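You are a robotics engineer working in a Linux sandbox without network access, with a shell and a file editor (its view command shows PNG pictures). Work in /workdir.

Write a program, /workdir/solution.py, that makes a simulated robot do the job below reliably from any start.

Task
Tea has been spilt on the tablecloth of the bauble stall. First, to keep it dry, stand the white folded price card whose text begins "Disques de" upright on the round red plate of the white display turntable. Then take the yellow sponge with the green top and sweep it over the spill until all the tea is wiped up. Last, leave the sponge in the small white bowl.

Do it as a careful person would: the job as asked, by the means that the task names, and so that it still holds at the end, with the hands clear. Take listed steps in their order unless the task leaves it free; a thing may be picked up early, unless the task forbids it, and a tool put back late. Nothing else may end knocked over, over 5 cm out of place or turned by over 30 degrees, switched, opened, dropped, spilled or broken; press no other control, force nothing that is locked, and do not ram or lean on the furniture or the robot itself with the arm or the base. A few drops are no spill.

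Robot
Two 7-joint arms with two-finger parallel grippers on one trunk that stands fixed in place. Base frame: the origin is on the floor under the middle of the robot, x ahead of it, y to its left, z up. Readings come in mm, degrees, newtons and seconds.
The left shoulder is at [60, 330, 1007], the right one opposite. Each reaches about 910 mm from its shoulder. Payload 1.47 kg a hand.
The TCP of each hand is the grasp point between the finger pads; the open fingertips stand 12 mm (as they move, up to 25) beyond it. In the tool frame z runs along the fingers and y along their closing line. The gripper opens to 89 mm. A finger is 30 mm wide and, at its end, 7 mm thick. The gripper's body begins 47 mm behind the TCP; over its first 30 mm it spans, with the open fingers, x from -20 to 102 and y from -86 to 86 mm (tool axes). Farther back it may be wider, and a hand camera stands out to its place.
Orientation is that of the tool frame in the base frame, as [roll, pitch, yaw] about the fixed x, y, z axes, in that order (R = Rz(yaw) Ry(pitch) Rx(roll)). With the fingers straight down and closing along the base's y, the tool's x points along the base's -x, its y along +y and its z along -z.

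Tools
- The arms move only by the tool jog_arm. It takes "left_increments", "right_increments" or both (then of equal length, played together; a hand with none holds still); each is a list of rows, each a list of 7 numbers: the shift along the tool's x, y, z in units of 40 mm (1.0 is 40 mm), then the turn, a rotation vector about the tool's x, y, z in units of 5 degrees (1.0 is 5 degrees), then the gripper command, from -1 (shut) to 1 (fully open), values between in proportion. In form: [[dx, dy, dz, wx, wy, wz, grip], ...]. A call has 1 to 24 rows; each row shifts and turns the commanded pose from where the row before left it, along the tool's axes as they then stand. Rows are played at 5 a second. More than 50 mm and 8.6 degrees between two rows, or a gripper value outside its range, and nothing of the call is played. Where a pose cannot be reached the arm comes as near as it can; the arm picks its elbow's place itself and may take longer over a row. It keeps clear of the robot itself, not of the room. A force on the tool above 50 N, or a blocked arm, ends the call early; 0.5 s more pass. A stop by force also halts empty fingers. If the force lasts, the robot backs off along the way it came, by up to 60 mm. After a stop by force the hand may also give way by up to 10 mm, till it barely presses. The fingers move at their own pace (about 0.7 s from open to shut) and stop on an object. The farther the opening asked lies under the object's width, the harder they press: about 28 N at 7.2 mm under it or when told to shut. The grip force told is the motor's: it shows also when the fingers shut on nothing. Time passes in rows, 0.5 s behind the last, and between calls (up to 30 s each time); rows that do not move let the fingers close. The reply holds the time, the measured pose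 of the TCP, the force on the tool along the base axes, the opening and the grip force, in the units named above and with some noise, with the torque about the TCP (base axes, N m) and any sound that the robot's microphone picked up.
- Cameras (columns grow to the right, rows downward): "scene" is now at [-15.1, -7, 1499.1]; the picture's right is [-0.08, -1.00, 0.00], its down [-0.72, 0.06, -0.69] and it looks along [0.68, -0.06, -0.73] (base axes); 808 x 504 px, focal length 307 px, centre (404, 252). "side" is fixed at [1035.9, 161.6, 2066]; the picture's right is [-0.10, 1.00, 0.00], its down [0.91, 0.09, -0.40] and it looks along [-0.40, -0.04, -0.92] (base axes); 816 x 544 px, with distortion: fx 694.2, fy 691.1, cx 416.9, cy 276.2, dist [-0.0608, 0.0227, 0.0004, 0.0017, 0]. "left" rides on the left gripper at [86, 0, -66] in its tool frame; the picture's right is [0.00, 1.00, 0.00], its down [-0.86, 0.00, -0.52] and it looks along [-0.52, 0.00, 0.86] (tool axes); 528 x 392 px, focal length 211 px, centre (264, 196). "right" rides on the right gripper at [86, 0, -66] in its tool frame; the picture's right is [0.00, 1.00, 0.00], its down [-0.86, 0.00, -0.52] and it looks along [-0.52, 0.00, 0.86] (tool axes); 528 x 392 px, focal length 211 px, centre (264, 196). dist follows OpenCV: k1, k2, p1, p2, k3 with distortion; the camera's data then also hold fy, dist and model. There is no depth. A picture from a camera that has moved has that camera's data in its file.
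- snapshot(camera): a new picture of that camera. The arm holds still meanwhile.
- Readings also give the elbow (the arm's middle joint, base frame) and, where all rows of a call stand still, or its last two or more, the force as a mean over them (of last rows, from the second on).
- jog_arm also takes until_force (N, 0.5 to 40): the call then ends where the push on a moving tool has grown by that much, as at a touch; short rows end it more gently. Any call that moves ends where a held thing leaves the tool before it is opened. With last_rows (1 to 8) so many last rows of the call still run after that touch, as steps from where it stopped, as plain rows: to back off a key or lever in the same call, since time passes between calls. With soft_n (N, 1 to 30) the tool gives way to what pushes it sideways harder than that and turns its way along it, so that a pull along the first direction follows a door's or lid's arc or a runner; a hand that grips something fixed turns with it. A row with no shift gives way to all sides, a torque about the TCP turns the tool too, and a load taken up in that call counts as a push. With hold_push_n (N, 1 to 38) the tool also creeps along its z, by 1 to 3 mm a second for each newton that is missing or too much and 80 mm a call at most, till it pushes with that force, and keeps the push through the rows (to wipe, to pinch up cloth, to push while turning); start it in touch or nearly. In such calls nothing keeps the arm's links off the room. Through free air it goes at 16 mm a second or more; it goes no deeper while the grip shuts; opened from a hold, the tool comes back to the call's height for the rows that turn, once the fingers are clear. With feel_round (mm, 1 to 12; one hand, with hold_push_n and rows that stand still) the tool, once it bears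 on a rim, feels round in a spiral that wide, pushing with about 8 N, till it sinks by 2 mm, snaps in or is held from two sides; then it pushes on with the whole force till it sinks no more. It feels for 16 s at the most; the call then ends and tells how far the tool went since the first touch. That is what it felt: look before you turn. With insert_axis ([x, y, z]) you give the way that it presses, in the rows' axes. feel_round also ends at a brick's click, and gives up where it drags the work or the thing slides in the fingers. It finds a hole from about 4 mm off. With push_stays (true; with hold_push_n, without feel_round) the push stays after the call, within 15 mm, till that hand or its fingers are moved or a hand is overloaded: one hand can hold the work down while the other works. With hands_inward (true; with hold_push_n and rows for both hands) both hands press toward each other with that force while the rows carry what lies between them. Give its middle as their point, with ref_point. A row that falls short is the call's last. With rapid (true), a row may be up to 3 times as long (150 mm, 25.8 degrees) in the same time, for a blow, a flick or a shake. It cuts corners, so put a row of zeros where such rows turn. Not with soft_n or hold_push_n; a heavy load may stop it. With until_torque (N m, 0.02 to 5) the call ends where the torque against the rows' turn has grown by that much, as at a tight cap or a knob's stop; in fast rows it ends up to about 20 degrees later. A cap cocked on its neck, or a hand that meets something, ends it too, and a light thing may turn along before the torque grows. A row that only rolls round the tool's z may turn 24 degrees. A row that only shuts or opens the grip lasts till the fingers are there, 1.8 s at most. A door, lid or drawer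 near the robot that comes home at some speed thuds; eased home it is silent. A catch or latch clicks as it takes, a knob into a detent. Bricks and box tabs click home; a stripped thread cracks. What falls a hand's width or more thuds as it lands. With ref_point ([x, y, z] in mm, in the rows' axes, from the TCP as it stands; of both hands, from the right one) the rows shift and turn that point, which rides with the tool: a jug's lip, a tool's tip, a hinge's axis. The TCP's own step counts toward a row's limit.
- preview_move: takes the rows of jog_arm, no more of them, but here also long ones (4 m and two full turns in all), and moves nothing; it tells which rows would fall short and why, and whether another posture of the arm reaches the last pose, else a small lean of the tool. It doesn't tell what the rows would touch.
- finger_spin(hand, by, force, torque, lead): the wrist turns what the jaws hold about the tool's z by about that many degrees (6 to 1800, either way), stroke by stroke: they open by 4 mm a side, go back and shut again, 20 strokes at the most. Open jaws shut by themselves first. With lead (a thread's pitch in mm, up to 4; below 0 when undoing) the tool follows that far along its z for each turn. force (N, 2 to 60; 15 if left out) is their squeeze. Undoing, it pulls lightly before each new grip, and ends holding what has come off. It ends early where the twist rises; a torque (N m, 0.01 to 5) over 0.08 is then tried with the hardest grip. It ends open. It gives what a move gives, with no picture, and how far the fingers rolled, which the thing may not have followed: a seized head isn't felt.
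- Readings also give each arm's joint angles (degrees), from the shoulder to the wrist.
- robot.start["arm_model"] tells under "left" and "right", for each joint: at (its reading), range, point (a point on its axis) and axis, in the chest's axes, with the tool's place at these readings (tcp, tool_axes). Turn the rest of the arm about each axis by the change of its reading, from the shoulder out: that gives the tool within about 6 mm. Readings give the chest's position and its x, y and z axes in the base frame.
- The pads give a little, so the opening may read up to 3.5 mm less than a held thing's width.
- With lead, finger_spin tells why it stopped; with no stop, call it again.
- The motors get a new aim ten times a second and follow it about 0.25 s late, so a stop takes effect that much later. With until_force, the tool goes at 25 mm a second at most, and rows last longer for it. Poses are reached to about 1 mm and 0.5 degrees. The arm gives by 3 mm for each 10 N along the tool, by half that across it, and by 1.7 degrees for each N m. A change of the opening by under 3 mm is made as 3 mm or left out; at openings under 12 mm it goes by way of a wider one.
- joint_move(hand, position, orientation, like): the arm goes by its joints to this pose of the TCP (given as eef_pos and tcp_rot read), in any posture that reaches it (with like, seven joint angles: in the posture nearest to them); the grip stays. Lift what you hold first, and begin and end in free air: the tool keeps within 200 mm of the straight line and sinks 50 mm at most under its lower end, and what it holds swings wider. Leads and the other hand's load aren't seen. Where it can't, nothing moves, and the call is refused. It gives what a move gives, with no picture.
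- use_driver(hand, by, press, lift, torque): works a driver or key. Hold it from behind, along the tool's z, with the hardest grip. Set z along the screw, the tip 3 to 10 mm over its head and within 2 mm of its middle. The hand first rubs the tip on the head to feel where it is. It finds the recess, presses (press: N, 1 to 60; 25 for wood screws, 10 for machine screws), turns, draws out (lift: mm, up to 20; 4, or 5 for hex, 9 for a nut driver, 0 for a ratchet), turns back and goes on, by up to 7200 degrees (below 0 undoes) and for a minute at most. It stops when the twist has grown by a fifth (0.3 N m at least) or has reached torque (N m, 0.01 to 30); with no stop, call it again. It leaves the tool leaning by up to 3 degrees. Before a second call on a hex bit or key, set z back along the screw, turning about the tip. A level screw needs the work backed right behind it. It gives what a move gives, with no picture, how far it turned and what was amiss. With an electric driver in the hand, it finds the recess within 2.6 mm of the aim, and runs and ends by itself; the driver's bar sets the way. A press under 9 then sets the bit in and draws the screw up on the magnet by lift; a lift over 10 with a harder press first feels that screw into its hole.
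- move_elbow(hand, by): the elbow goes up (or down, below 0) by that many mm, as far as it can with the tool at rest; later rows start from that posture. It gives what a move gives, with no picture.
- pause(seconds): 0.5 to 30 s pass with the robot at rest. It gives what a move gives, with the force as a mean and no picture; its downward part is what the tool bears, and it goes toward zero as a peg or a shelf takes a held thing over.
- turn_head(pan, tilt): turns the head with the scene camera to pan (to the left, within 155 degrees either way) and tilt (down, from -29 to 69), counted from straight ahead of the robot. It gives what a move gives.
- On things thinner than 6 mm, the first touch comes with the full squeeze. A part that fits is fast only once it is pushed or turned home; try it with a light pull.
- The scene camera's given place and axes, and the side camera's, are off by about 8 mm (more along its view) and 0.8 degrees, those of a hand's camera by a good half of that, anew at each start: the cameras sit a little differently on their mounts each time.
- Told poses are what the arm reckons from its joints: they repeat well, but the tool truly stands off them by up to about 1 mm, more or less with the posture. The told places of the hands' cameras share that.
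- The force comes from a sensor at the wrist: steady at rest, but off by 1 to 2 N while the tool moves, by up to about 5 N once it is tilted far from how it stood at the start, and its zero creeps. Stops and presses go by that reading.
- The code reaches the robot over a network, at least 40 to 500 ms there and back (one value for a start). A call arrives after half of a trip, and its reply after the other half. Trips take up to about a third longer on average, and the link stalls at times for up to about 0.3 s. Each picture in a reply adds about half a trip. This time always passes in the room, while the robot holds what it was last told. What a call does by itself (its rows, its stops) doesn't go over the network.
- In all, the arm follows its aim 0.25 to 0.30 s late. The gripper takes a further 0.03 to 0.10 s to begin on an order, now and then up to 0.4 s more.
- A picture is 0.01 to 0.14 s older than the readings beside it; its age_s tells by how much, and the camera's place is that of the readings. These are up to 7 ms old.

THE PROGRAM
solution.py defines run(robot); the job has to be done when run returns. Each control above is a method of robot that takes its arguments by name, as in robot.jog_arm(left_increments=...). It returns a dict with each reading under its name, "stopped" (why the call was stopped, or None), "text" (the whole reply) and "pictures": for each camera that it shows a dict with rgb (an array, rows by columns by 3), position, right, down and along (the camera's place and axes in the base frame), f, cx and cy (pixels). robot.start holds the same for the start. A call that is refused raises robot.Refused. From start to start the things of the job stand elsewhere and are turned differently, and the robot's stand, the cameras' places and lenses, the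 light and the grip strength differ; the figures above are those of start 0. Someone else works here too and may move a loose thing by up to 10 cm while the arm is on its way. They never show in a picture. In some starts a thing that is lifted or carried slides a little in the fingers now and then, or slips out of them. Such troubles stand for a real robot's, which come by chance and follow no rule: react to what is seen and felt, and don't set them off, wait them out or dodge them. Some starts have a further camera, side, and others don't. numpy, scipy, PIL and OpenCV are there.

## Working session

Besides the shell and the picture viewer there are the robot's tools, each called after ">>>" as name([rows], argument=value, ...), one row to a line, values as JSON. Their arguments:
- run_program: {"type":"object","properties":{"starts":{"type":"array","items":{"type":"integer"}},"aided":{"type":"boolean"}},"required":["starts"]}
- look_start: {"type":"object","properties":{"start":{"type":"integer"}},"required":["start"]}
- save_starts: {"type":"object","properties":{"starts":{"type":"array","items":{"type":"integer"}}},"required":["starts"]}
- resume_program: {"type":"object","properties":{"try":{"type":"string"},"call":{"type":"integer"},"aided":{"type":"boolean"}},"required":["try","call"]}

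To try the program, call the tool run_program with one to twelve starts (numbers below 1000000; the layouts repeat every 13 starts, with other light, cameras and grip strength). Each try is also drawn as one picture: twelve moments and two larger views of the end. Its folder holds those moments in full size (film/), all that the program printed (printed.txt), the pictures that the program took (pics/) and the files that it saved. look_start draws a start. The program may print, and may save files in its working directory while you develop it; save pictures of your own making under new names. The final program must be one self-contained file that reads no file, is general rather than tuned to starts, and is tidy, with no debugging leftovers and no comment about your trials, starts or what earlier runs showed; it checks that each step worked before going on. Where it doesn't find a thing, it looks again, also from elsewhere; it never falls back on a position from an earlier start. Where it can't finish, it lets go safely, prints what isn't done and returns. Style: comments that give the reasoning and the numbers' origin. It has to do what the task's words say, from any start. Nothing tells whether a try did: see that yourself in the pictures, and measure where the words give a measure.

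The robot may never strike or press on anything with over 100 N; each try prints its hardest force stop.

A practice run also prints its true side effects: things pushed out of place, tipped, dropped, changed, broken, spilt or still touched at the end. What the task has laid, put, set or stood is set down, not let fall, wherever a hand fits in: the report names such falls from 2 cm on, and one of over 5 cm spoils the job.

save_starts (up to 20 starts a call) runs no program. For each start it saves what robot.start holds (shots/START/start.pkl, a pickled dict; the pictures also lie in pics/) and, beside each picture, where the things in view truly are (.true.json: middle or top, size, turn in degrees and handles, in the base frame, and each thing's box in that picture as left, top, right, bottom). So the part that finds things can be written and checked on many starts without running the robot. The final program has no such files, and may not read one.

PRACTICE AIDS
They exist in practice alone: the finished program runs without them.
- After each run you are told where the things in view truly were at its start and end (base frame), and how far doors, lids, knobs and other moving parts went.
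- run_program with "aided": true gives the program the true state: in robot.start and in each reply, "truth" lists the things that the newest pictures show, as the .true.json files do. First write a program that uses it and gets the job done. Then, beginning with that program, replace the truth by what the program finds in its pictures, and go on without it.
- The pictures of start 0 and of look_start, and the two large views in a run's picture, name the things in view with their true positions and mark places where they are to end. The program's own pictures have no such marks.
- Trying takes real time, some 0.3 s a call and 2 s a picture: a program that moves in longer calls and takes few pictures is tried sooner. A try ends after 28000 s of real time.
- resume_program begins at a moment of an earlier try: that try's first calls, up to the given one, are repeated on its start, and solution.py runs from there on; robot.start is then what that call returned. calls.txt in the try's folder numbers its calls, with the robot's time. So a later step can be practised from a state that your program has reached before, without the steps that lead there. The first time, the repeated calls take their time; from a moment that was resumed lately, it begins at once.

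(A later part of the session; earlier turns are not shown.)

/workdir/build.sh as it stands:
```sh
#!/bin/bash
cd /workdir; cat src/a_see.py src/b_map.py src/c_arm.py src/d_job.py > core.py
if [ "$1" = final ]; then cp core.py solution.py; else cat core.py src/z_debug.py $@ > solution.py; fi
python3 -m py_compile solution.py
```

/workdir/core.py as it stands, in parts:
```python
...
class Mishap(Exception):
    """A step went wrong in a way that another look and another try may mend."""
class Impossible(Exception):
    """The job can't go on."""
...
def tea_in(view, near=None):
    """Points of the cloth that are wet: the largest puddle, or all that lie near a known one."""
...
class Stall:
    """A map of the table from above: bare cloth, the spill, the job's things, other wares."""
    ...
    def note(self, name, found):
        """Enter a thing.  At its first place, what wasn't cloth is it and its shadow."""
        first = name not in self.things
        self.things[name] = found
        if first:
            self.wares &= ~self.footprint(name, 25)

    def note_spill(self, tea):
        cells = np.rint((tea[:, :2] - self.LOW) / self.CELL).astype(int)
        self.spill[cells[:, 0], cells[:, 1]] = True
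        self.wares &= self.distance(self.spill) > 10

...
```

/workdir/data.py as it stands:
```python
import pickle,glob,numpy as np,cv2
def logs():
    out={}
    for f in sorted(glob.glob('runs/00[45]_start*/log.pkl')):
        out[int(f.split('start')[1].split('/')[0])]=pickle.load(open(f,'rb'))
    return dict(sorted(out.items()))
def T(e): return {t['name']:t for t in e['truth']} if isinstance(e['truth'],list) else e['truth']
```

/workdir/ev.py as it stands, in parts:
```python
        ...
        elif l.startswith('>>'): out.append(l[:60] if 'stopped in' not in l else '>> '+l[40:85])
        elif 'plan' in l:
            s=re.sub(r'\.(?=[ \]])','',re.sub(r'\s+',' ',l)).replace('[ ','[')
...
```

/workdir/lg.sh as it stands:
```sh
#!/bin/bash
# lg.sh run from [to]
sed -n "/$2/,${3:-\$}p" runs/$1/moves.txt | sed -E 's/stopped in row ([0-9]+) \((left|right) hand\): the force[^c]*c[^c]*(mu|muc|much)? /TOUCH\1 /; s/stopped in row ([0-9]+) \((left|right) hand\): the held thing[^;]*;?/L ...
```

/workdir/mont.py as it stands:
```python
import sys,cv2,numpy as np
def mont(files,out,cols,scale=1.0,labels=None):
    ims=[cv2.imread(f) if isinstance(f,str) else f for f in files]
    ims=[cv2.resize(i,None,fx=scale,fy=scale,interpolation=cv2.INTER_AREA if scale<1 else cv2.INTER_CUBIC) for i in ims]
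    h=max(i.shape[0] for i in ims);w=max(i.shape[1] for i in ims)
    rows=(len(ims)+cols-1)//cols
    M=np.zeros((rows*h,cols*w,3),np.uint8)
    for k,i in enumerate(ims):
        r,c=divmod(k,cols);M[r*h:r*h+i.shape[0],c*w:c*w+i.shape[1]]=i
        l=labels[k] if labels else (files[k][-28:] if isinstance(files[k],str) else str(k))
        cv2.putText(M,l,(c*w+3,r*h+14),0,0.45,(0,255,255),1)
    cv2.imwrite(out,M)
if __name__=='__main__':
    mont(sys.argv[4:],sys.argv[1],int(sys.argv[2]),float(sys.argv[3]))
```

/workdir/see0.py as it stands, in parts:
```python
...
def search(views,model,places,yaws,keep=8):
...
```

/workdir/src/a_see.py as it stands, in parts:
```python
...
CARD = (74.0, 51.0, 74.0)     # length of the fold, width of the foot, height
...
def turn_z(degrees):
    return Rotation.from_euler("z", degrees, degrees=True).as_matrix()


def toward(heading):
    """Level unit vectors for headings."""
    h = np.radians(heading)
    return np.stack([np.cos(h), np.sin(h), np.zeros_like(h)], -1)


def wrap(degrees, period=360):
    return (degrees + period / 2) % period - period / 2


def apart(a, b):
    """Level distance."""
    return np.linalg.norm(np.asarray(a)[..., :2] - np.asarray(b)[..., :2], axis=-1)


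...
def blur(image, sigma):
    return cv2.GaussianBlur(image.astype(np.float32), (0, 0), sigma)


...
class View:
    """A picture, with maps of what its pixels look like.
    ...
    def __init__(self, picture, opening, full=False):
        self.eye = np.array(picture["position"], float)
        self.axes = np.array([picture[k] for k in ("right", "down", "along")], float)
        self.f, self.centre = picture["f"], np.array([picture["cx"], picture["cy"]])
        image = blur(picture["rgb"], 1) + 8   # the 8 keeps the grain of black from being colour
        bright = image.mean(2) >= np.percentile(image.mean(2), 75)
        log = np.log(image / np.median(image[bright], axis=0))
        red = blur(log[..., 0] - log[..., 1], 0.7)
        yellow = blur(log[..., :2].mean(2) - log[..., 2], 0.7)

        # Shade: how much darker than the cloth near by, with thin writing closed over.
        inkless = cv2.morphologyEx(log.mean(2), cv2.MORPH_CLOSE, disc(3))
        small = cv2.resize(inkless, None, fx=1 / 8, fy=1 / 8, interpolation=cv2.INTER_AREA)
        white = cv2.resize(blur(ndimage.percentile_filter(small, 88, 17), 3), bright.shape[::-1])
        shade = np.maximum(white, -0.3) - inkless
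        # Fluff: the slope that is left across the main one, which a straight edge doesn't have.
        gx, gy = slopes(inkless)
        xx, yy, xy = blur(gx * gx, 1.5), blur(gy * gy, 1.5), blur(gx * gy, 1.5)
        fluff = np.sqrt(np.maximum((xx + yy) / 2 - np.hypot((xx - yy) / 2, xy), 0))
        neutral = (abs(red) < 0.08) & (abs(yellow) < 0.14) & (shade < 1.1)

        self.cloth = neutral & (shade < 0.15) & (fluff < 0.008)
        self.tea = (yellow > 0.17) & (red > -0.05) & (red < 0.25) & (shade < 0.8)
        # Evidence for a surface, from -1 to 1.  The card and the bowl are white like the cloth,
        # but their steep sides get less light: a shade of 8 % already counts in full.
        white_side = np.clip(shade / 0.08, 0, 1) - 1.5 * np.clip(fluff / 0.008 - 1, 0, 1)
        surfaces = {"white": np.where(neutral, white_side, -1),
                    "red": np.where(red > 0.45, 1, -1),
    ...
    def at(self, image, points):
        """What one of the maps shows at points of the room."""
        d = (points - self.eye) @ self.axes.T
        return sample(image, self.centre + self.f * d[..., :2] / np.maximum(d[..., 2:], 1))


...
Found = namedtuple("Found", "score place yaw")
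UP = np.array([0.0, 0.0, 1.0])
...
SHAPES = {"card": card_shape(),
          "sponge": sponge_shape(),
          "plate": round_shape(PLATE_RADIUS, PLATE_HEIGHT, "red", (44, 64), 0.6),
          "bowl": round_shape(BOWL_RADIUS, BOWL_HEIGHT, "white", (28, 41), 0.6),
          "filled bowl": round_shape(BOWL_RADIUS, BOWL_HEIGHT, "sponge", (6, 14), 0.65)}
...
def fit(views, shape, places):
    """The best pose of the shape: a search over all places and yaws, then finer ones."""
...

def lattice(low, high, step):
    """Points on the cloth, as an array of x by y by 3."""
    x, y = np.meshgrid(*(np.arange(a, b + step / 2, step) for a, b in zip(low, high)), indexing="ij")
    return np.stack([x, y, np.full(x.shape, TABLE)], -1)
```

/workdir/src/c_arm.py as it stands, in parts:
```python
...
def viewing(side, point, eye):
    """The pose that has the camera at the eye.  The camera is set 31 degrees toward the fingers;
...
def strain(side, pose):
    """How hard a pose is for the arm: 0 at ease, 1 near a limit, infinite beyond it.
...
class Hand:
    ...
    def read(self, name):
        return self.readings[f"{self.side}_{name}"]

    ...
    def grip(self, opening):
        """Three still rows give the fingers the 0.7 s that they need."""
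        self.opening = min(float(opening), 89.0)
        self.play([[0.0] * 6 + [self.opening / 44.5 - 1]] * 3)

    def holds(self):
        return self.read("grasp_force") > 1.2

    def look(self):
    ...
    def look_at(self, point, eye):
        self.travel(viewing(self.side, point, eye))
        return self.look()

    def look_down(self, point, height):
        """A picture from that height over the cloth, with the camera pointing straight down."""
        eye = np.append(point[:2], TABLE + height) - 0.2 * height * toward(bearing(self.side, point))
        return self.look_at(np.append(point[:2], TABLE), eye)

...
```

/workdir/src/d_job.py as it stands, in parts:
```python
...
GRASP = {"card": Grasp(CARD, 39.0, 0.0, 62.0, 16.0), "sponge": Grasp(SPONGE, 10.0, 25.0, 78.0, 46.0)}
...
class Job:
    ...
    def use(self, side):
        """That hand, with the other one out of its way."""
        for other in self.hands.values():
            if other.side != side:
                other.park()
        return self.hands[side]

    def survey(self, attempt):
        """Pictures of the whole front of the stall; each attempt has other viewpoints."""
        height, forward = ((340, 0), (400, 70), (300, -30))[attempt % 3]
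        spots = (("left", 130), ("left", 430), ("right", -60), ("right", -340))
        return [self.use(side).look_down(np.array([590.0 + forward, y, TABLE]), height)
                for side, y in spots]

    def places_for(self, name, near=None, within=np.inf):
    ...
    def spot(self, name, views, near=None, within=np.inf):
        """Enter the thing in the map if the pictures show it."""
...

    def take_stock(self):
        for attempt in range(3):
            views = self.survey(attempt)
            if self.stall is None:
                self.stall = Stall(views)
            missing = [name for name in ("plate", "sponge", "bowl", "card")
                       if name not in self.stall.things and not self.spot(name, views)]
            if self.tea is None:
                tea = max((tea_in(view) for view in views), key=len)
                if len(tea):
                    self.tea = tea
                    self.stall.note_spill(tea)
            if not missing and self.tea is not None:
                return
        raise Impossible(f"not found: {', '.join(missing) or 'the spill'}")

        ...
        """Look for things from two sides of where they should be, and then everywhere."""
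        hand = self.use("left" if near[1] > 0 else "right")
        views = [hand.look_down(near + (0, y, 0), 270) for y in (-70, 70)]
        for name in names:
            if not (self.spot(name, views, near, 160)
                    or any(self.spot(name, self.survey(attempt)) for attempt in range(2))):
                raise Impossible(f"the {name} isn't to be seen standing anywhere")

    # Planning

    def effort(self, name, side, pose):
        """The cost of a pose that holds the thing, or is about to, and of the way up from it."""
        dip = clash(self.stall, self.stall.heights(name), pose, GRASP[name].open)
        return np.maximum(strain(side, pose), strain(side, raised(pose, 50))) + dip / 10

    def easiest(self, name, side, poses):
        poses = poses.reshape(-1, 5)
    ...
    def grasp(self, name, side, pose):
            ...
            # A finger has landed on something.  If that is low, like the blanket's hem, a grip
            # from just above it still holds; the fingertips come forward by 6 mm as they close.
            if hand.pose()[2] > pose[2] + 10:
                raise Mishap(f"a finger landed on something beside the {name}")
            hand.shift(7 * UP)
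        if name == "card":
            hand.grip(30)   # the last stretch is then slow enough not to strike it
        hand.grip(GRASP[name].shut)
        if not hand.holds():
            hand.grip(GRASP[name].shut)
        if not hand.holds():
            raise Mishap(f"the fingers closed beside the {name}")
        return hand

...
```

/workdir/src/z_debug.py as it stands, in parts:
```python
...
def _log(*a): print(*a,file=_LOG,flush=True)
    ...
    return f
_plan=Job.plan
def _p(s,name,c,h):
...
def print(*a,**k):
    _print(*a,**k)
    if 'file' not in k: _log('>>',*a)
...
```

```bash
cd /workdir && export OMP_NUM_THREADS=1 OPENBLAS_NUM_THREADS=1; python3 - <<'E'
p='src/a_see.py'; s=open(p).read()
s=s.replace('''        red = blur(log[..., 0]''','''        self.grey = np.log(picture["rgb"].mean(2) + 8)
        red = blur(log[..., 0]''')
s=s.replace('''def lattice(''','''# The card's first words in the stallholder's hand; a character is 0.55 mm wide and 1.07 mm high.
WORDS = """
   ##                                                                      ##
  #########   #                                                            ##
  ###     ###                                           #                 ###   ####
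   ##      #####  #####     #######    ##  ######   ### #              ## ###  ######
   ##      ########        ##  ####    ## ######   ##                 ##   #########
   ##    ###  ####        ##   ####    ######     ###                ###   #####      #
   ##   ###   ########## ##   #####   #######    ####  ####          ##   ### ##     ##
   ### ###    ##     ######  #######  ###  ##   ###    ###           ###  ###  ##   ###
    ####      ##    ##   ##### ##########  ###### #######             #######   #####
    ##        #######          ##   #   #     #
                               ###
                               ###
"""


def wording(view, card):
    """How well the best stretch of either leaf correlates with "Disques de" (0 to 1)."""
    def strokes(image):   # keeps the letters, and drops what any line of writing has
        return blur(image, 1) - cv2.GaussianBlur(np.float32(image), (0, 0), 7, sigmaY=1)

    words = strokes(np.array([[c != "#" for c in line.ljust(89)] for line in WORDS.split("\\n")]))
    slant = np.hypot(CARD[1] / 2, CARD[2])
    down, along = np.mgrid[0.15:0.85:1.07 / slant, -CARD[0] / 2:CARD[0] / 2:0.55]
    leaf = np.stack([along, -down * CARD[1] / 2, (1 - down) * CARD[2]], -1)
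    scores = []
    for yaw in (card.yaw, card.yaw + 180):
        seen = view.at(view.grey, card.place + leaf @ turn_z(yaw).T)
        scores.append(cv2.matchTemplate(strokes(seen), words, cv2.TM_CCOEFF_NORMED).max())
    return max(scores)


def lattice(''')
open(p,'w').write(s)
E
./build.sh; cat > t14.py <<'E'
import pickle,glob,numpy as np,core as S
from t12 import leaf,N
from data import T
C=pickle.load(open('cases.pkl','rb')); res=pickle.load(open('res.pkl','rb')); pos=[];neg=[]
for c,r in zip(C,res):
    if not r or not r[2]>0: continue
    for p in c[2]:
        v=S.View(*p); t=c[3][N]; _,rs,ok=leaf(p[0],np.array(t['centre'])-(0,0,37),t['yaw'])
        w=S.wording(v,S.Found(1,r[7],r[8]))
        if ok: pos.append((rs[1],rs[0],w))
        if r[4] is not None: neg.append(S.wording(v,S.Found(1,r[4],r[6])))
pos=np.array(pos)
for lo,hi in((0.2,0.3),(0.3,0.4),(0.4,0.5),(0.5,0.6),(0.6,0.8),(0.8,2)):
    w=np.sort(pos[(pos[:,0]>lo)&(pos[:,0]<=hi),2]); print(lo,hi,len(w),w[:6].round(2),np.median(w).round(2))
print('neg',np.sort(neg)[::-1][:10].round(2))
L=pickle.load(open('runs/016_start12/log.pkl','rb'))
for i,c in ((0,(511,-295)),(1,(511,-295)),(2,(511,-295)),(3,(511,-295)),(4,(511,-295)),(5,(485,-598)),(6,(813,-545)),(7,(813,-545))):
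    v=S.View(L[i]['pic'],89); c=np.array(c); f=S.fit([v],S.SHAPES['card'],S.lattice(c-30,c+30,5).reshape(-1,3))
    print(i,round(f.score,2),f.place,f.yaw,S.wording(v,f).round(2) if f.place is not None else '')
E
python3 t14.py
```

```text
0.2 0.3 21 [0.25 0.25 0.26 0.27 0.28 0.3 ] 0.33
0.3 0.4 8 [0.24 0.54 0.56 0.59 0.62 0.68] 0.6
0.4 0.5 23 [0.3  0.31 0.37 0.45 0.54 0.54] 0.65
0.5 0.6 21 [0.29 0.31 0.32 0.33 0.34 0.38] 0.67
0.6 0.8 30 [0.29 0.3  0.31 0.31 0.33 0.48] 0.73
0.8 2 0 [] nan
neg [1.   0.95 0.67 0.64 0.55 0.49 0.42 0.39 0.37 0.37]
0 0.73 [ 505.5 -295.   750. ] 93.0 0.25
1 0.66 [ 506.  -295.5  750. ] 92.25 0.3
2 0.82 [ 504.5 -295.   750. ] 92.25 0.73
3 0.85 [ 505.5 -295.5  750. ] 91.5 0.8
4 0.81 [ 506.5 -295.5  750. ] 90.0 0.79
5 0.49 [ 468.  -577.5  750. ] 95.25 0.27
6 0.52 [ 804.5 -546.   750. ] 94.0 0.25
7 0.51 [ 809.5 -541.   750. ] 100.75 0.34
numpy/_core/fromnumeric.py:3860: RuntimeWarning: Mean of empty slice.
  return _methods._mean(a, axis=axis, dtype=dtype,
numpy/_core/_methods.py:144: RuntimeWarning: invalid value encountered in scalar divide
  ret = ret.dtype.type(ret / rcount)
```

```bash
cd /workdir && export OMP_NUM_THREADS=1 OPENBLAS_NUM_THREADS=1; python3 - <<'E'
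p='src/a_see.py'; s=open(p).read()
a=s.index("    scores = []\n    for yaw in (card.yaw"); b=s.index("def lattice(")
s=s[:a]+'''    leaves = [card.place + leaf @ turn_z(card.yaw + turn).T for turn in (0, 180)]
    scores = [cv2.matchTemplate(strokes(view.at(view.grey, points)), words, cv2.TM_CCOEFF_NORMED)
              for points in leaves if view.at(view.clear, points).mean() > 0.9]
    return np.max(scores, initial=0)


'''+s[b:]
s=s.replace("(shade < 1.1)","(shade < 0.9)")
open(p,'w').write(s)
p='src/d_job.py'; s=open(p).read()
s=s.replace('''    def take_stock(self):''','''    def read_card(self, guess):
        """Look at both leaves of what may be the card; enter it in the map if the words are right."""
        for _ in range(2):   # a second time if it wasn't quite where the hand looked
            middle = guess.place + CARD[2] / 2 * UP
            eyes = guess.place + 110 * toward(guess.yaw + np.array([90.0, -90.0])) + 220 * UP
            strains = {side: max(strain(side, viewing(side, middle, eye)) for eye in eyes)
                       for side in self.hands}
            side = min(strains, key=strains.get)
            if not np.isfinite(strains[side]):
                return False
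            views = [self.use(side).look_at(middle, eye) for eye in eyes]
            found = fit(views, SHAPES["card"], self.places_for("card", guess.place, 130))
            if found.score < SHAPES["card"].least:
                return False
            # Other writing correlates by a third at most, the right words by twice that.
            if max(wording(view, found) for view in views) > 0.48:
                self.stall.note("card", found)
                return True
            if apart(found.place, guess.place) < 15 and abs(wrap(found.yaw - guess.yaw, 180)) < 20:
                break
            guess = found
        return False

    def pick_out_card(self, views):
        """Other cards, labels and shadows have a like outline, so the best fits are read in turn."""
        places = self.places_for("card")
        for _ in range(3):
            guess = fit(views, SHAPES["card"], places)
            if guess.place is None or self.read_card(guess):
                return
            places = places[apart(places, guess.place) > 60]

    def take_stock(self):''')
s=s.replace('''            missing = [name for name in ("plate", "sponge", "bowl", "card")
                       if name not in self.stall.things and not self.spot(name, views)]
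''','''            for name in ("plate", "sponge", "bowl"):
                if name not in self.stall.things:
                    self.spot(name, views)
            if "card" not in self.stall.things:
                self.pick_out_card(views)
            missing = sorted({"plate", "sponge", "bowl", "card"} - set(self.stall.things))
''')
open(p,'w').write(s)
p='src/z_debug.py'; s=open(p).read()
s=s.replace("_plan=Job.plan","""_wording=wording
def wording(v,c):
    w=_wording(v,c); _log('   words',round(float(w),2)); return w
_plan=Job.plan""")
open(p,'w').write(s)
p='ev.py'; s=open(p).read()
s=s.replace("        elif 'plan' in l:","        elif 'words' in l: out[-1:]=[(out[-1] if out else '')+' w'+l.split()[1]]\n        elif 'plan' in l:")
open(p,'w').write(s)
E
./build.sh; python3 t10.py
```

```text
survey 34 true [0.62 0.64 0.65 0.67 0.68 0.68 0.69 0.69 0.7  0.7  0.71 0.72] med 0.75 
   false [0.7  0.69 0.67 0.66 0.66 0.63 0.63 0.62 0.6  0.6  0.59 0.58]
     015_start12:10 0.75 0.69 [457.  575.5 750. ] [ 511. -295.  787.]
     015_start12:24 0.73 0.66 [456.5 556.5 750. ] [ 511. -295.  787.]
     015_start3:11 0.62 0.55 [640.5 150.5 750. ] [ 524. -343.  787.]
     005_start10 0.67 0.6 [ 865.5 -554.5  750. ] [ 565. -303.  787.]
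     015_start12:17 0.75 0.67 [456.5 549.  750. ] [ 511. -295.  787.]
two 30 true [0.67 0.7  0.72 0.74 0.78 0.79 0.79 0.82 0.82 0.83 0.84 0.85] med 0.86 
   false [0.62 0.62 0.62 0.61 0.61 0.6  0.6  0.58 0.53 0.52 0.52 0.52]
     015_start12:40 0.74 0.62 [459.5 535.  750. ] [599. 323. 787.]
     015_start12:44 0.79 0.6 [458.5 535.5 750. ] [568. 549. 833.]
     009_start5:8 0.67 0.48 [572.  175.5 750. ] [563. 312. 833.]
     015_start12:51 0.82 0.61 [457.5 539.  750. ] [568. 549. 833.]
     015_start3:14 0.72 0.49 [583.5 -82.5 750. ] [ 566. -140.  787.]
one 32 true [0.   0.61 0.65 0.65 0.66 0.66 0.68 0.68 0.68 0.69 0.71 0.72] med 0.74 
   false [0.56 0.53 0.5  0.5  0.5  0.5  0.49 0.49 0.49 0.48 0.48 0.48]
     009_start0:5 0.0 0.46 [ 657.5 -160.5  750. ] [ 567. -168.  787.]
     015_start11:4 0.61 0.45 [ 665.5 -156.   750. ] [ 558. -246.  787.]
     007_start0:5 0.66 0.48 [670.5 -98.  750. ] [ 548. -228.  787.]
     015_start11:7 0.68 0.48 [628.5 266.5 750. ] [570. 269. 787.]
     012_start4:5 0.65 0.44 [ 716.  -349.5  750. ] [ 595. -188.  787.]
146 s
```

```bash
cd /workdir && export OMP_NUM_THREADS=1 OPENBLAS_NUM_THREADS=1; python3 - <<'E'
p='src/d_job.py'; s=open(p).read()
a=s.index("    def pick_out_card("); b=s.index("    # Planning")
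s=s[:a]+'''    def search(self, name, views, near=None, within=np.inf):
        """Like spot, with more care for the card.  Other cards, labels and shadows fit its outline
        by up to 0.7, so unless it is known to be here and fits better, its words are read."""
        if name != "card":
            return bool(self.spot(name, views, near, within))
        places = self.places_for(name, near, within)
        for _ in range(3):
            guess = fit(views, SHAPES[name], places)
            if near is not None and guess.score > 0.7:
                self.stall.note(name, guess)
                return True
            if guess.score < 0.5:
                break
            if self.read_card(guess):
                return True
            places = places[apart(places, guess.place) > 60]
        return False

    def take_stock(self):
        missing = ["plate", "sponge", "bowl", "card"]
        for attempt in range(3):
            views = self.survey(attempt)
            if self.stall is None:
                self.stall = Stall(views)
            missing = [name for name in missing if not self.search(name, views)]
            if self.tea is None:
                tea = max((tea_in(view) for view in views), key=len)
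                if len(tea):
                    self.tea = tea
                    self.stall.note_spill(tea)
            if not missing and self.tea is not None:
                return
        raise Impossible(f"not found: {', '.join(missing) or 'the spill'}")

    def find(self, near, *names):
        """Look for things from two sides of where they should be, and then everywhere."""
        hand = self.use("left" if near[1] > 0 else "right")
        views = [hand.look_down(near + (0, y, 0), 270) for y in (-70, 70)]
        for name in names:
            if not (self.search(name, views, near, 160)
                    or any(self.search(name, self.survey(attempt)) for attempt in range(2))):
                raise Impossible(f"the {name} isn't to be seen standing anywhere")

'''+s[b:]
open(p,'w').write(s)
E
./build.sh; ./lg.sh 015_start11 '^22 ' '/^62 /' | grep -v "fit\|plan" | sed -E 's/ s\[.*//; s/q \[[^]]*\]//' | cut -c1-130 | grep "c\[\|>>"
```

```text
22 t49.5 l 3  [559,-245,847] [-179,-29,-19] [0,1,-0] 17.9 6.1   c[558,-245,818]y161.0t0
23 t55.7 l 24  [565,270,876] [179,-30,-3] [0,0,-0] 16.0 0.0  LEFT24 the comma c[570,269,787]y175.0t0
>> Looking again: LEFT24 the commanded pose is now the meas
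28 snap left pic 5 c[570,269,787]y175.0t0
30 snap left pic 6 c[570,269,787]y175.0t0
32 snap left pic 7 c[570,269,787]y175.0t0
36 t73.5 l 3  [570,269,812] [-179,0,-5] [0,0,0] 17.9 5.7   c[570,270,788]y174.0t0
37 t75.2 l 5  [570,270,873] [179,0,-5] [0,0,0] 17.9 6.3   c[569,270,849]y174.0t1
>> Looking again: the card slipped out of the fingers
40 t78.9 l 1  [622,377,873] [179,0,-0] [-0,0,0] 17.9 6.1   c[622,377,849]y180.0t1
41 t81.0 l 7  [549,530,865] [179,-0,20] [0,0,-0] 17.9 5.8   c[549,530,841]y-160.0t1
42 t82.2 l 3  [549,529,827] [-179,0,20] [0,0,0] 17.9 6.4   c[549,529,803]y-160.0t0
43 t84.8 l 12 {2} [550,530,811] [-179,0,20] [0,0,0] 17.9 6.0  TOUCH10 c[550,530,787]y-160.0t0
49 snap left pic 8 c[550,530,787]y-160.0t0
51 snap left pic 9 c[550,530,787]y-160.0t0
53 snap left pic 10 c[550,530,787]y-160.0t0
57 t103.4 l 3  [550,530,813] [179,0,19] [0,0,-0] 17.6 5.9   c[550,530,788]y-161.0t0
58 t105.1 l 4  [550,529,867] [-179,-0,19] [0,0,-0] 17.9 5.2   c[550,530,842]y-161.0t1
59 t106.4 l 7  [580,454,873] [-179,0,10] [0,0,-0] 15.1 0.0  LEFT4 the comman c[556,515,787]y-163.0t0
>> Looking again: LEFT4 the commanded pose is now the measu
```

```bash
cd /workdir && ./lg.sh 015_start11 '^37 ' '/^40 /' | cut -c1-150; for s in 11 12 3; do grep -c . runs/015_start$s/moves.txt; done; awk '/^[0-9]+ t/{for(i=1;i<=NF;i++) if($i=="q"){o=$(i-2);f=$(i-1)}; if(o>12&&o<55) print FILENAME,$1,o,f}' runs/015*/moves.txt | awk '$4<4' | sed 's/runs.015_//; s/.moves.txt//' | tr '\n' ';'
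```

```text
37 t75.2 l 5  [570,270,873] [179,0,-5] [0,0,0] 17.9 6.3 q [-6,14,13,114,-4,50,4]  c[569,270,849]y174.0t1 s[531,-2,766] b[640,167,774]
38 t76.8 l 5  [623,377,873] [179,0,-0] [0,0,0] 19.6 0.3 q [-12,23,8,101,-4,55,-2]  
>> Looking again: the card slipped out of the fingers
39 pause {'seconds': 0.5}
40 t78.9 l 1  [622,377,873] [179,0,-0] [-0,0,0] 17.9 6.1 q [-12,23,8,101,-4,54,-2]  c[622,377,849]y180.0t1 s[531,-2,766] b[640,167,774]
153
231
138
start1 20 30.1 0.0;start1 50 47.4 3.9;start1 54 47.4 3.5;start11 20 30.0 0.0;start11 23 16.0 0.0;start11 35 30.0 0.0;start11 38 19.6 0.3;start11 56 30.0 0.0;start11 59 15.1 0.0;start11 71 30.5 0.2;start12 104 30.1 0.0;start12 107 16.0 0.0;start12 119 30.1 0.1;start12 122 14.8 0.1;start12 134 30.4 0.1;start2 20 30.0 0.0;start3 42 29.9 0.1;start3 45 15.1 0.1;start3 59 29.9 0.1;
```

```bash
cd /workdir && python3 - <<'E'
p='src/c_arm.py'; s=open(p).read()
s=s.replace('''        return self.read("grasp_force") > 1.2
''','''        """Holding takes 4 to 7 N.  A thing that slides makes the grip slack for an instant."""
        if self.opening > 50:
            return False
        if self.read("grasp_force") < 1.2:
            self.readings = self.robot.pause(seconds=0.7)
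        return self.read("grasp_force") > 1.2
''')
open(p,'w').write(s)
p='src/d_job.py'; s=open(p).read()
s=s.replace('''        if not hand.holds():
            hand.grip(GRASP[name].shut)
        if not hand.holds():
            raise Mishap(f"the fingers closed''','''        if not hand.holds():
            raise Mishap(f"the fingers closed''')
open(p,'w').write(s)
E
./build.sh
```

```text
(no output)
```

>>> run_program(starts=[18,19,20,21,22,36], aided=true)

```text
start 18: the program ran to its end; ended at 200 s after 100 calls; force stops 0; side effects: sponge was laid on the spill, not wiped over it; picture: runs/017_start18/film.png
truly, at the start (base frame, mm): christmas disc price card middle [617.0, -298.0, 787.0], turned -56.0 degrees; turntable top [561.0, 309.0, 796.0], turned 44.0 degrees; sponge middle [594.0, -43.0, 766.0]; weighing bowl middle [580.0, 106.0, 774.0], turned -8.0 degrees; turntable plate middle [561.0, 309.0, 792.0], turned to 0.0 degrees (shut 0.0, open 360.0); display turntable middle [561.0, 309.0, 768.0], turned 44.0 degrees; turntable switch middle [613.0, 245.0, 767.0], slid to 0.0 (shut 0.0, open 14.0); acrylic disc middle [567.0, -453.0, 751.0], turned -60.0 degrees; acrylic disc middle [644.0, -387.0, 751.0], turned -52.0 degrees; bauble middle [741.0, -147.0, 814.0], turned -27.0 degrees; wooden peg middle [463.0, -513.0, 746.0], turned -90.0 degrees; bauble cap middle [757.0, -115.0, 823.0], turned -27.0 degrees; bauble middle [753.0, -323.0, 790.0], turned -33.0 degrees
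truly, at the end (base frame, mm): christmas disc price card middle [578.0, 297.0, 833.0], turned -12.0 degrees; turntable top [561.0, 309.0, 796.0], turned 45.0 degrees; sponge middle [594.0, -43.0, 766.0]; weighing bowl middle [580.0, 106.0, 774.0], turned -8.0 degrees; bauble middle [749.0, -30.0, 786.0], turned -25.0 degrees; bauble cap middle [764.0, 1.0, 795.0], turned -25.0 degrees; turntable switch middle [613.0, 245.0, 767.0], slid to 0.0 (shut 0.0, open 14.0); bauble cap middle [757.0, -115.0, 823.0], turned -27.0 degrees; bauble middle [741.0, -147.0, 814.0], turned -27.0 degrees; turntable plate middle [561.0, 309.0, 792.0], turned to 1.0 degrees (shut 0.0, open 360.0); display turntable middle [561.0, 309.0, 768.0], turned 44.0 degrees; bauble middle [857.0, -57.0, 788.0], turned -51.0 degrees; bauble cap middle [860.0, -115.0, 810.0], turned -32.0 degrees; bauble middle [841.0, -145.0, 801.0], turned -32.0 degrees; bauble cap middle [885.0, -66.0, 809.0], turned -51.0 degrees; bauble cap middle [788.0, -223.0, 794.0], turned -32.0 degrees
truly, parts that move: turntable plate turns from 0 (shut) to 360 (open) degrees: 0 at the start, 0 to 1 on the way, 1 at the end; turntable switch slides from 0 (shut) to 14 (open) mm: 0 at the start, 0 to 0 on the way, 0 at the end; cash box key turns from 0 (shut) to 90 (open) degrees: 0 at the start, 0 to 0 on the way, 0 at the end
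Looking again: stopped in row 4 (left hand): the held thing left the tool; the commanded pose is now the measu
Stopped: the card isn't to be seen standing anywhere. Not done: stand the card on the turntable; wipe up the tea; leave the sponge in the bowl; see that the card still stands.

start 19: the program ran to its end; ended at 356 s after 170 calls; force stops 0; side effects: card left tipped; sponge was laid on the spill, not wiped over it; picture: runs/017_start19/film.png
truly, at the start (base frame, mm): christmas disc price card middle [464.0, -216.0, 787.0], turned 70.0 degrees; turntable top [567.0, 522.0, 796.0], turned -43.0 degrees; sponge middle [506.0, 37.0, 766.0]; weighing bowl middle [516.0, 170.0, 774.0], turned -91.0 degrees; bauble middle [691.0, -47.0, 814.0], turned -27.0 degrees; bauble cap middle [707.0, -15.0, 823.0], turned -27.0 degrees; acrylic disc middle [594.0, -287.0, 751.0], turned -52.0 degrees; bauble middle [720.0, -153.0, 787.0], turned -32.0 degrees; bauble middle [703.0, -223.0, 790.0], turned -33.0 degrees; bauble cap middle [723.0, -193.0, 797.0], turned -33.0 degrees; bauble cap middle [738.0, -123.0, 794.0], turned -32.0 degrees; acrylic disc middle [517.0, -353.0, 751.0], turned -60.0 degrees; turntable switch middle [506.0, 467.0, 767.0], slid to 0.0 (shut 0.0, open 14.0); bauble middle [699.0, 70.0, 786.0], turned -25.0 degrees; bauble cap middle [726.0, -273.0, 795.0], turned -36.0 degrees; bauble middle [704.0, -303.0, 789.0], turned -36.0 degrees
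truly, at the end (base frame, mm): christmas disc price card middle [581.0, 373.0, 762.0], turned -173.0 degrees; turntable top [567.0, 522.0, 796.0], turned -43.0 degrees; sponge middle [506.0, 37.0, 766.0]; weighing bowl middle [516.0, 170.0, 774.0], turned -91.0 degrees; turntable switch middle [506.0, 467.0, 767.0], slid to 0.0 (shut 0.0, open 14.0); bauble cap middle [714.0, 101.0, 795.0], turned -25.0 degrees; bauble cap middle [593.0, -580.0, 830.0], turned -56.0 degrees; bauble middle [699.0, 70.0, 786.0], turned -25.0 degrees; eighteen euro price card middle [485.0, -548.0, 753.0], turned -86.0 degrees; bauble middle [579.0, -572.0, 797.0], turned -56.0 degrees; turntable plate middle [567.0, 522.0, 792.0], turned to -0.0 degrees (shut 0.0, open 360.0); wooden peg middle [413.0, -413.0, 746.0], turned -90.0 degrees; display turntable middle [567.0, 522.0, 768.0], turned -43.0 degrees; bauble cap middle [592.0, -695.0, 831.0], turned -64.0 degrees; acrylic disc middle [550.0, -456.0, 751.0], turned -70.0 degrees; speckled card stand middle [589.0, -560.0, 761.0], turned -89.0 degrees
truly, parts that move: turntable switch slides from 0 (shut) to 14 (open) mm: 0 at the start, 0 to 0 on the way, 0 at the end; turntable plate turns from 0 (shut) to 360 (open) degrees: 0 at the start, 0 to 0 on the way, -0 at the end
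Looking again: stopped in row 12 (left hand): the held thing left the tool; the commanded pose is now the meas
Looking again: stopped in row 4 (left hand): the held thing left the tool; the commanded pose is now the measu
Looking again: stopped in row 4 (left hand): the held thing left the tool; the commanded pose is now the measu
Looking again: stopped in row 12 (left hand): the held thing left the tool; the commanded pose is now the meas
Looking again: stopped in row 15 (left hand): the held thing left the tool; the commanded pose is now the meas
Stopped: the card isn't to be seen standing anywhere. Not done: stand the card on the turntable; wipe up the tea; leave the sponge in the bowl; see that the card still stands.

start 20: the program ran to its end; ended at 287 s after 140 calls; force stops 0; side effects: card left tipped; sponge was laid on the spill, not wiped over it; picture: runs/017_start20/film.png
truly, at the start (base frame, mm): christmas disc price card middle [554.0, -313.0, 787.0], turned 74.0 degrees; turntable top [632.0, 407.0, 796.0], turned -145.0 degrees; sponge middle [621.0, -41.0, 766.0]; weighing bowl middle [555.0, 166.0, 774.0], turned -93.0 degrees; bauble middle [741.0, -147.0, 814.0], turned -27.0 degrees; turntable plate middle [632.0, 407.0, 792.0], turned to 0.0 degrees (shut 0.0, open 360.0); bauble cap middle [757.0, -115.0, 823.0], turned -27.0 degrees; display turntable middle [632.0, 407.0, 768.0], turned -145.0 degrees; turntable switch middle [591.0, 478.0, 767.0], slid to 0.0 (shut 0.0, open 14.0); acrylic disc middle [644.0, -387.0, 751.0], turned -52.0 degrees; bauble middle [749.0, -30.0, 786.0], turned -25.0 degrees; bauble middle [770.0, -253.0, 787.0], turned -32.0 degrees; acrylic disc middle [567.0, -453.0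, 751.0], turned -60.0 degrees; bauble cap middle [788.0, -223.0, 794.0], turned -32.0 degrees; bauble middle [753.0, -323.0, 790.0], turned -33.0 degrees; bauble cap middle [773.0, -293.0, 797.0], turned -33.0 degrees
truly, at the end (base frame, mm): christmas disc price card middle [653.0, 171.0, 762.0], turned -10.0 degrees; turntable top [632.0, 407.0, 796.0], turned -145.0 degrees; sponge middle [621.0, -41.0, 766.0]; weighing bowl middle [555.0, 166.0, 774.0], turned -93.0 degrees; bauble cap middle [764.0, 1.0, 795.0], turned -25.0 degrees; bauble middle [749.0, -30.0, 786.0], turned -25.0 degrees; bauble cap middle [757.0, -115.0, 823.0], turned -27.0 degrees; bauble middle [741.0, -147.0, 814.0], turned -27.0 degrees; turntable switch middle [591.0, 478.0, 767.0], slid to 0.0 (shut 0.0, open 14.0); turntable plate middle [632.0, 407.0, 792.0], turned to 0.0 degrees (shut 0.0, open 360.0); display turntable middle [632.0, 407.0, 768.0], turned -145.0 degrees; bauble middle [857.0, -57.0, 788.0], turned -51.0 degrees; bauble middle [903.0, 39.0, 789.0], turned -37.0 degrees; bauble cap middle [911.0, 24.0, 821.0], turned -37.0 degrees; bauble cap middle [885.0, -66.0, 809.0], turned -51.0 degrees; bauble cap middle [860.0, -115.0, 810.0], turned -32.0 degrees
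truly, parts that move: turntable plate turns from 0 (shut) to 360 (open) degrees: 0 at the start, 0 to 0 on the way, 0 at the end; turntable switch slides from 0 (shut) to 14 (open) mm: 0 at the start, 0 to 0 on the way, 0 at the end
Looking again: stopped in row 10 (right hand): the held thing left the tool; the commanded pose is now the mea
Looking again: stopped in row 10 (left hand): the held thing left the tool; the commanded pose is now the meas
Looking again: stopped in row 16 (left hand): the held thing left the tool; the commanded pose is now the meas
Stopped: the card isn't to be seen standing anywhere. Not done: stand the card on the turntable; wipe up the tea; leave the sponge in the bowl; see that the card still stands.

start 21: the program ran to its end; ended at 146 s after 79 calls; force stops 0; side effects: none; picture: runs/017_start21/film.png
truly, at the start (base frame, mm): christmas disc price card middle [558.0, -283.0, 787.0], turned 97.0 degrees; turntable top [633.0, 445.0, 796.0], turned -21.0 degrees; sponge middle [704.0, 25.0, 766.0]; weighing bowl middle [610.0, 150.0, 774.0], turned -90.0 degrees; turntable switch middle [598.0, 371.0, 767.0], slid to 0.0 (shut 0.0, open 14.0); turntable plate middle [633.0, 445.0, 792.0], turned to 0.0 degrees (shut 0.0, open 360.0); display turntable middle [633.0, 445.0, 768.0], turned -21.0 degrees
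truly, at the end (base frame, mm): christmas disc price card middle [629.0, 450.0, 833.0], turned 179.0 degrees; turntable top [633.0, 445.0, 796.0], turned -21.0 degrees; sponge middle [622.0, 141.0, 803.0]; weighing bowl middle [610.0, 147.0, 774.0], turned -97.0 degrees; turntable plate middle [633.0, 445.0, 792.0], turned to -0.0 degrees (shut 0.0, open 360.0); display turntable middle [633.0, 445.0, 768.0], turned -21.0 degrees; turntable switch middle [598.0, 371.0, 767.0], slid to 0.0 (shut 0.0, open 14.0); wooden peg middle [513.0, -463.0, 746.0], turned -90.0 degrees; eighteen euro price card middle [585.0, -598.0, 753.0], turned -86.0 degrees; bauble cap middle [693.0, -629.0, 830.0], turned -56.0 degrees; bauble middle [679.0, -622.0, 797.0], turned -56.0 degrees; acrylic disc middle [650.0, -506.0, 751.0], turned -70.0 degrees; acrylic disc middle [617.0, -403.0, 751.0], turned -60.0 degrees; speckled card stand middle [689.0, -610.0, 761.0], turned -89.0 degrees; bauble middle [680.0, -738.0, 797.0], turned -64.0 degrees; acrylic disc middle [719.0, -441.0, 751.0], turned -62.0 degrees
truly, parts that move: turntable switch slides from 0 (shut) to 14 (open) mm: 0 at the start, 0 to 0 on the way, 0 at the end; turntable plate turns from 0 (shut) to 360 (open) degrees: 0 at the start, 0 to 0 on the way, -0 at the end; cash box lid turns from 0 (shut) to 105 (open) degrees: -0 at the start, -0 to -0 on the way, -0 at the end
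Looking again: stopped in row 7 (left hand): the held thing left the tool; the commanded pose is now the measu
tea left 0
Done.

start 22: the program ran to its end; ended at 185 s after 84 calls; force stops 0; side effects: card left tipped; sponge was laid on the spill, not wiped over it; picture: runs/017_start22/film.png
truly, at the start (base frame, mm): christmas disc price card middle [527.0, -251.0, 787.0], turned -81.0 degrees; turntable top [560.0, 397.0, 796.0], turned -85.0 degrees; sponge middle [618.0, -11.0, 766.0]; weighing bowl middle [720.0, 179.0, 774.0], turned -38.0 degrees; turntable plate middle [560.0, 397.0, 792.0], turned to 0.0 degrees (shut 0.0, open 360.0); turntable switch middle [478.0, 397.0, 767.0], slid to 0.0 (shut 0.0, open 14.0); display turntable middle [560.0, 397.0, 768.0], turned -85.0 degrees; bauble middle [741.0, -97.0, 814.0], turned -27.0 degrees; bauble cap middle [757.0, -65.0, 823.0], turned -27.0 degrees; acrylic disc middle [644.0, -337.0, 751.0], turned -52.0 degrees; bauble cap middle [764.0, 51.0, 795.0], turned -25.0 degrees; bauble middle [749.0, 20.0, 786.0], turned -25.0 degrees; acrylic disc middle [567.0, -403.0, 751.0], turned -60.0 degrees; bauble middle [770.0, -203.0, 787.0], turned -32.0 degrees; bauble cap middle [788.0, -173.0, 794.0], turned -32.0 degrees; bauble middle [753.0, -273.0, 790.0], turned -33.0 degrees
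truly, at the end (base frame, mm): christmas disc price card middle [597.0, 211.0, 762.0], turned -19.0 degrees; turntable top [560.0, 397.0, 796.0], turned -85.0 degrees; sponge middle [618.0, -11.0, 766.0]; weighing bowl middle [720.0, 179.0, 774.0], turned -38.0 degrees; turntable plate middle [560.0, 397.0, 792.0], turned to 0.0 degrees (shut 0.0, open 360.0); display turntable middle [560.0, 397.0, 768.0], turned -85.0 degrees; turntable switch middle [478.0, 397.0, 767.0], slid to 0.0 (shut 0.0, open 14.0); wooden peg middle [463.0, -463.0, 746.0], turned -90.0 degrees; eighteen euro price card middle [535.0, -598.0, 753.0], turned -86.0 degrees; bauble cap middle [643.0, -630.0, 830.0], turned -56.0 degrees; bauble middle [629.0, -622.0, 797.0], turned -56.0 degrees; acrylic disc middle [600.0, -506.0, 751.0], turned -70.0 degrees; acrylic disc middle [567.0, -403.0, 751.0], turned -60.0 degrees; speckled card stand middle [639.0, -610.0, 761.0], turned -89.0 degrees; bauble cap middle [764.0, 51.0, 795.0], turned -25.0 degrees; wooden sledge middle [928.0, 421.0, 820.0], turned -34.0 degrees
truly, parts that move: turntable plate turns from 0 (shut) to 360 (open) degrees: 0 at the start, 0 to 0 on the way, 0 at the end; turntable switch slides from 0 (shut) to 14 (open) mm: 0 at the start, 0 to 0 on the way, 0 at the end
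Looking again: stopped in row 23 (left hand): the held thing left the tool; the commanded pose is now the meas
Stopped: the card isn't to be seen standing anywhere. Not done: stand the card on the turntable; wipe up the tea; leave the sponge in the bowl; see that the card still stands.

start 36: the program ran to its end; ended at 161 s after 76 calls; force stops 0; side effects: none; picture: runs/017_start36/film.png
truly, at the start (base frame, mm): christmas disc price card middle [565.0, -303.0, 787.0], turned -56.0 degrees; turntable top [576.0, 336.0, 796.0], turned -29.0 degrees; sponge middle [578.0, -7.0, 766.0]; weighing bowl middle [523.0, 154.0, 774.0], turned 77.0 degrees; bauble cap middle [643.0, -630.0, 830.0], turned -56.0 degrees; bauble cap middle [642.0, -745.0, 831.0], turned -64.0 degrees; eighteen euro price card middle [535.0, -598.0, 753.0], turned -86.0 degrees; bauble middle [629.0, -622.0, 797.0], turned -56.0 degrees; bauble middle [630.0, -739.0, 797.0], turned -64.0 degrees; turntable switch middle [531.0, 268.0, 767.0], slid to 0.0 (shut 0.0, open 14.0); wooden peg middle [470.0, -867.0, 769.0], turned -90.0 degrees; dotted card stand middle [636.0, -732.0, 761.0], turned -95.0 degrees; turntable plate middle [576.0, 336.0, 792.0], turned to 0.0 degrees (shut 0.0, open 360.0); speckled card stand middle [639.0, -610.0, 761.0], turned -89.0 degrees; bauble middle [609.0, -873.0, 795.0], turned -85.0 degrees; bauble cap middle [630.0, -883.0, 822.0], turned -85.0 degrees
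truly, at the end (base frame, mm): christmas disc price card middle [579.0, 336.0, 833.0], turned 0.0 degrees; turntable top [576.0, 336.0, 796.0], turned -28.0 degrees; sponge middle [532.0, 163.0, 800.0]; weighing bowl middle [523.0, 154.0, 774.0], turned 76.0 degrees; turntable plate middle [576.0, 336.0, 792.0], turned to 0.9 degrees (shut 0.0, open 360.0); display turntable middle [576.0, 336.0, 768.0], turned -29.0 degrees; turntable switch middle [531.0, 268.0, 767.0], slid to 0.0 (shut 0.0, open 14.0); wooden peg middle [463.0, -463.0, 746.0], turned -90.0 degrees; eighteen euro price card middle [535.0, -598.0, 753.0], turned -86.0 degrees; bauble cap middle [643.0, -630.0, 830.0], turned -56.0 degrees; bauble middle [629.0, -622.0, 797.0], turned -56.0 degrees; acrylic disc middle [600.0, -506.0, 751.0], turned -70.0 degrees; acrylic disc middle [567.0, -403.0, 751.0], turned -60.0 degrees; speckled card stand middle [639.0, -610.0, 761.0], turned -89.0 degrees; bauble cap middle [642.0, -745.0, 831.0], turned -64.0 degrees; bauble middle [630.0, -739.0, 797.0], turned -64.0 degrees
truly, parts that move: turntable switch slides from 0 (shut) to 14 (open) mm: 0 at the start, 0 to 0 on the way, 0 at the end; turntable plate turns from 0 (shut) to 360 (open) degrees: 0 at the start, 0 to 1.1 on the way, 0.9 at the end
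tea left 0
Done.
```

```bash
cd /workdir && python3 ev.py 017
```

```text
== 017_start18
 w0.84 w0.31
 plan card right [612 -300 817 -56 40] None
 plan card left [582 -284 817 -54 35] None
 fit card 1 0.56 e10
 plan card left [544 -272 817 -53 30] None
 fit card 1 0.61 e2
44l [559 300 878] F1 o16.0 LEFT c[578,298,833]y-12.0t0 s[594,-43,766] 
>>  hand): the held thing left the tool; the com
 fit card 2 0.5 e124
 fit card 2 0.53 e8
 fit card 2 0.46 e166
 fit card 4 0.62 e9
 fit card 2 0.48 e8
 fit card 4 0.5 e905
 fit card 2 0.44 e132
 fit card 4 0.6 e917
 fit card 4 0.56 e211
 fit card 2 0.45 e280
>> Stopped: the card isn't to be seen standing anywhere. Not
Fmax 1.2
== 017_start19
 w0.31 w0.83
 plan card left [466 -213 816 -111 15] None
29l [571   4 879] F1 o15.7 LEFT c[548,-52,787]y106.0t0 s[506,37,766] 
>> t hand): the held thing left the tool; the co
 plan card left [546 -56 813 -73 0] None
45l [584  28 871] F0 o15.2 LEFT c[559,-22,787]y110.0t0 s[506,37,766] 
>>  hand): the held thing left the tool; the com
 plan card left [558 -28 813 -70 0] None
60l [554 -17 868] F0 o14.4 LEFT c[552,-29,787]y104.0t0 s[506,37,766] 
>>  hand): the held thing left the tool; the com
 plan card left [554 -24 813 -76 0] None
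80l [620 192 865] F0 o14.4 LEFT c[623,142,787]y136.0t0 s[506,37,766] 
>> t hand): the held thing left the tool; the co
 plan card left [620 138 813 -44 0] None
96l [566 452 873] F1 o14.7 LEFT c[573,438,829]y-171.0t37 s[506,37,766] 
>> t hand): the held thing left the tool; the co
 fit card 2 0.64 e8
 fit card 2 0.57 e9
 fit card 2 0.58 e192
 fit card 2 0.39 e65
 fit card 2 0.44 e194
 fit card 4 0.65 e4
 fit card 2 0.57 e7
 fit card 4 0.59 e202
 fit card 2 0.37 e183
 fit card 4 0.58 e269
 fit card 2 0.37 e248
 fit card 4 0.64 e6
 fit card 2 0.59 e7 w0.28 w0.28
 fit card 4 0.61 e890
 fit card 4 0.54 e339
>> Stopped: the card isn't to be seen standing anywhere. Not
Fmax 2.0
== 017_start20
 w0.29 w0.69
 plan card right [552 -313 813 73 0] [540 -280 813 -40 0]
 plan card right [579 -254 813 73 0] [540 -280 813 -40 0]
30r [ 560 -273  828] F0 o15.2 LEFT c[572,-270,787]y16.0t0 s[621,-41,766] 
>> ht hand): the held thing left the tool; the c
 plan card right [570 -268 813 14 0] [540 -280 813 -40 0]
 plan card left [540 -280 817 -40 30] None
60l [550 -73 864] F1 o15.2 LEFT c[562,-148,787]y-33.0t0 s[621,-41,766] 
>> t hand): the held thing left the tool; the co
 plan card left [560 -148 816 -33 15] None
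80l [657 137 869] F0 o14.8 LEFT c[653,171,762]y-10.0t108 s[621,-41,766] 
>> t hand): the held thing left the tool; the co
 fit card 2 0.63 e21
 fit card 2 0.48 e19
 fit card 2 0.46 e200
 fit card 4 0.5 e630
 fit card 2 0.44 e632
 fit card 4 0.49 e276
 fit card 4 0.54 e16
 fit card 2 0.49 e19
 fit card 4 0.54 e787
 fit card 4 0.53 e149
 fit card 2 0.44 e26
>> Stopped: the card isn't to be seen standing anywhere. Not
Fmax 1.3
== 017_start21
 w0.25 w0.72
 plan card left [558 -281 817 -83 35] None
 plan card left [602 -245 817 -81 35] None
 plan card left [624 -223 817 -83 40] None
 fit card 1 0.62 e7
36l [640 448 879] F1 o15.1 LEFT c[629,450,833]y179.0t0 s[704,25,766] 
>>  hand): the held thing left the tool; the com
 plan sponge left [706 10 788 -92 30] None
>> tea left 0
 plan sponge left [708 39 788 88 30] None
65l [642 132 881] F1 o47.3  c[629,450,833]y179.0t0 s[644,131,848] [22, 18, -4, 123, 175, 30, -175]
67l [622 139 828] F3 o47.3  c[629,450,833]y179.0t0 s[624,138,797] [92, 65, -69, 130, 170, 46, -112]
68l [622 138 828] F1 o70.3    [92, 65, -69, 130, 170, 46, -112]
69l [622 138 826] F1 o88.8    [92, 65, -69, 130, 170, 46, -112]
70l [579 154 846] F1 o88.8    [101, 61, -74, 140, 169, 47, -113]
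 fit sponge 2 0.57 e11
>> Done.
Fmax 3.6
== 017_start22
 w0.78 w0.3
 plan card left [528 -248 817 -82 25] None
 fit card 1 0.61 e4
 plan card left [557 -314 817 -82 40] None
32l [563 205 856] F1 o15.5 LEFT c[584,170,794]y-19.0t35 s[618,-11,766] 
>> t hand): the held thing left the tool; the co
 fit card 2 0.56 e11
 fit card 2 0.51 e13
 fit card 2 0.49 e113
 fit card 4 0.54 e10
 fit card 2 0.49 e10
 fit card 4 0.5 e705
 fit card 4 0.66 e787
 fit card 4 0.55 e11
 fit card 2 0.5 e15
 fit card 4 0.51 e240
>> Stopped: the card isn't to be seen standing anywhere. Not
Fmax 0.9
== 017_start36
 w0.5 w0.29
 plan card left [570 -304 817 -56 40] None
 plan sponge right [609 -12 784 -14 0] None
>> tea left 0
 plan sponge right [558 -4 784 165 0] None
 fit bowl 1 0.61 e1
 fit sponge 2 0.6 e17
>> Done.
Fmax 5.1
```

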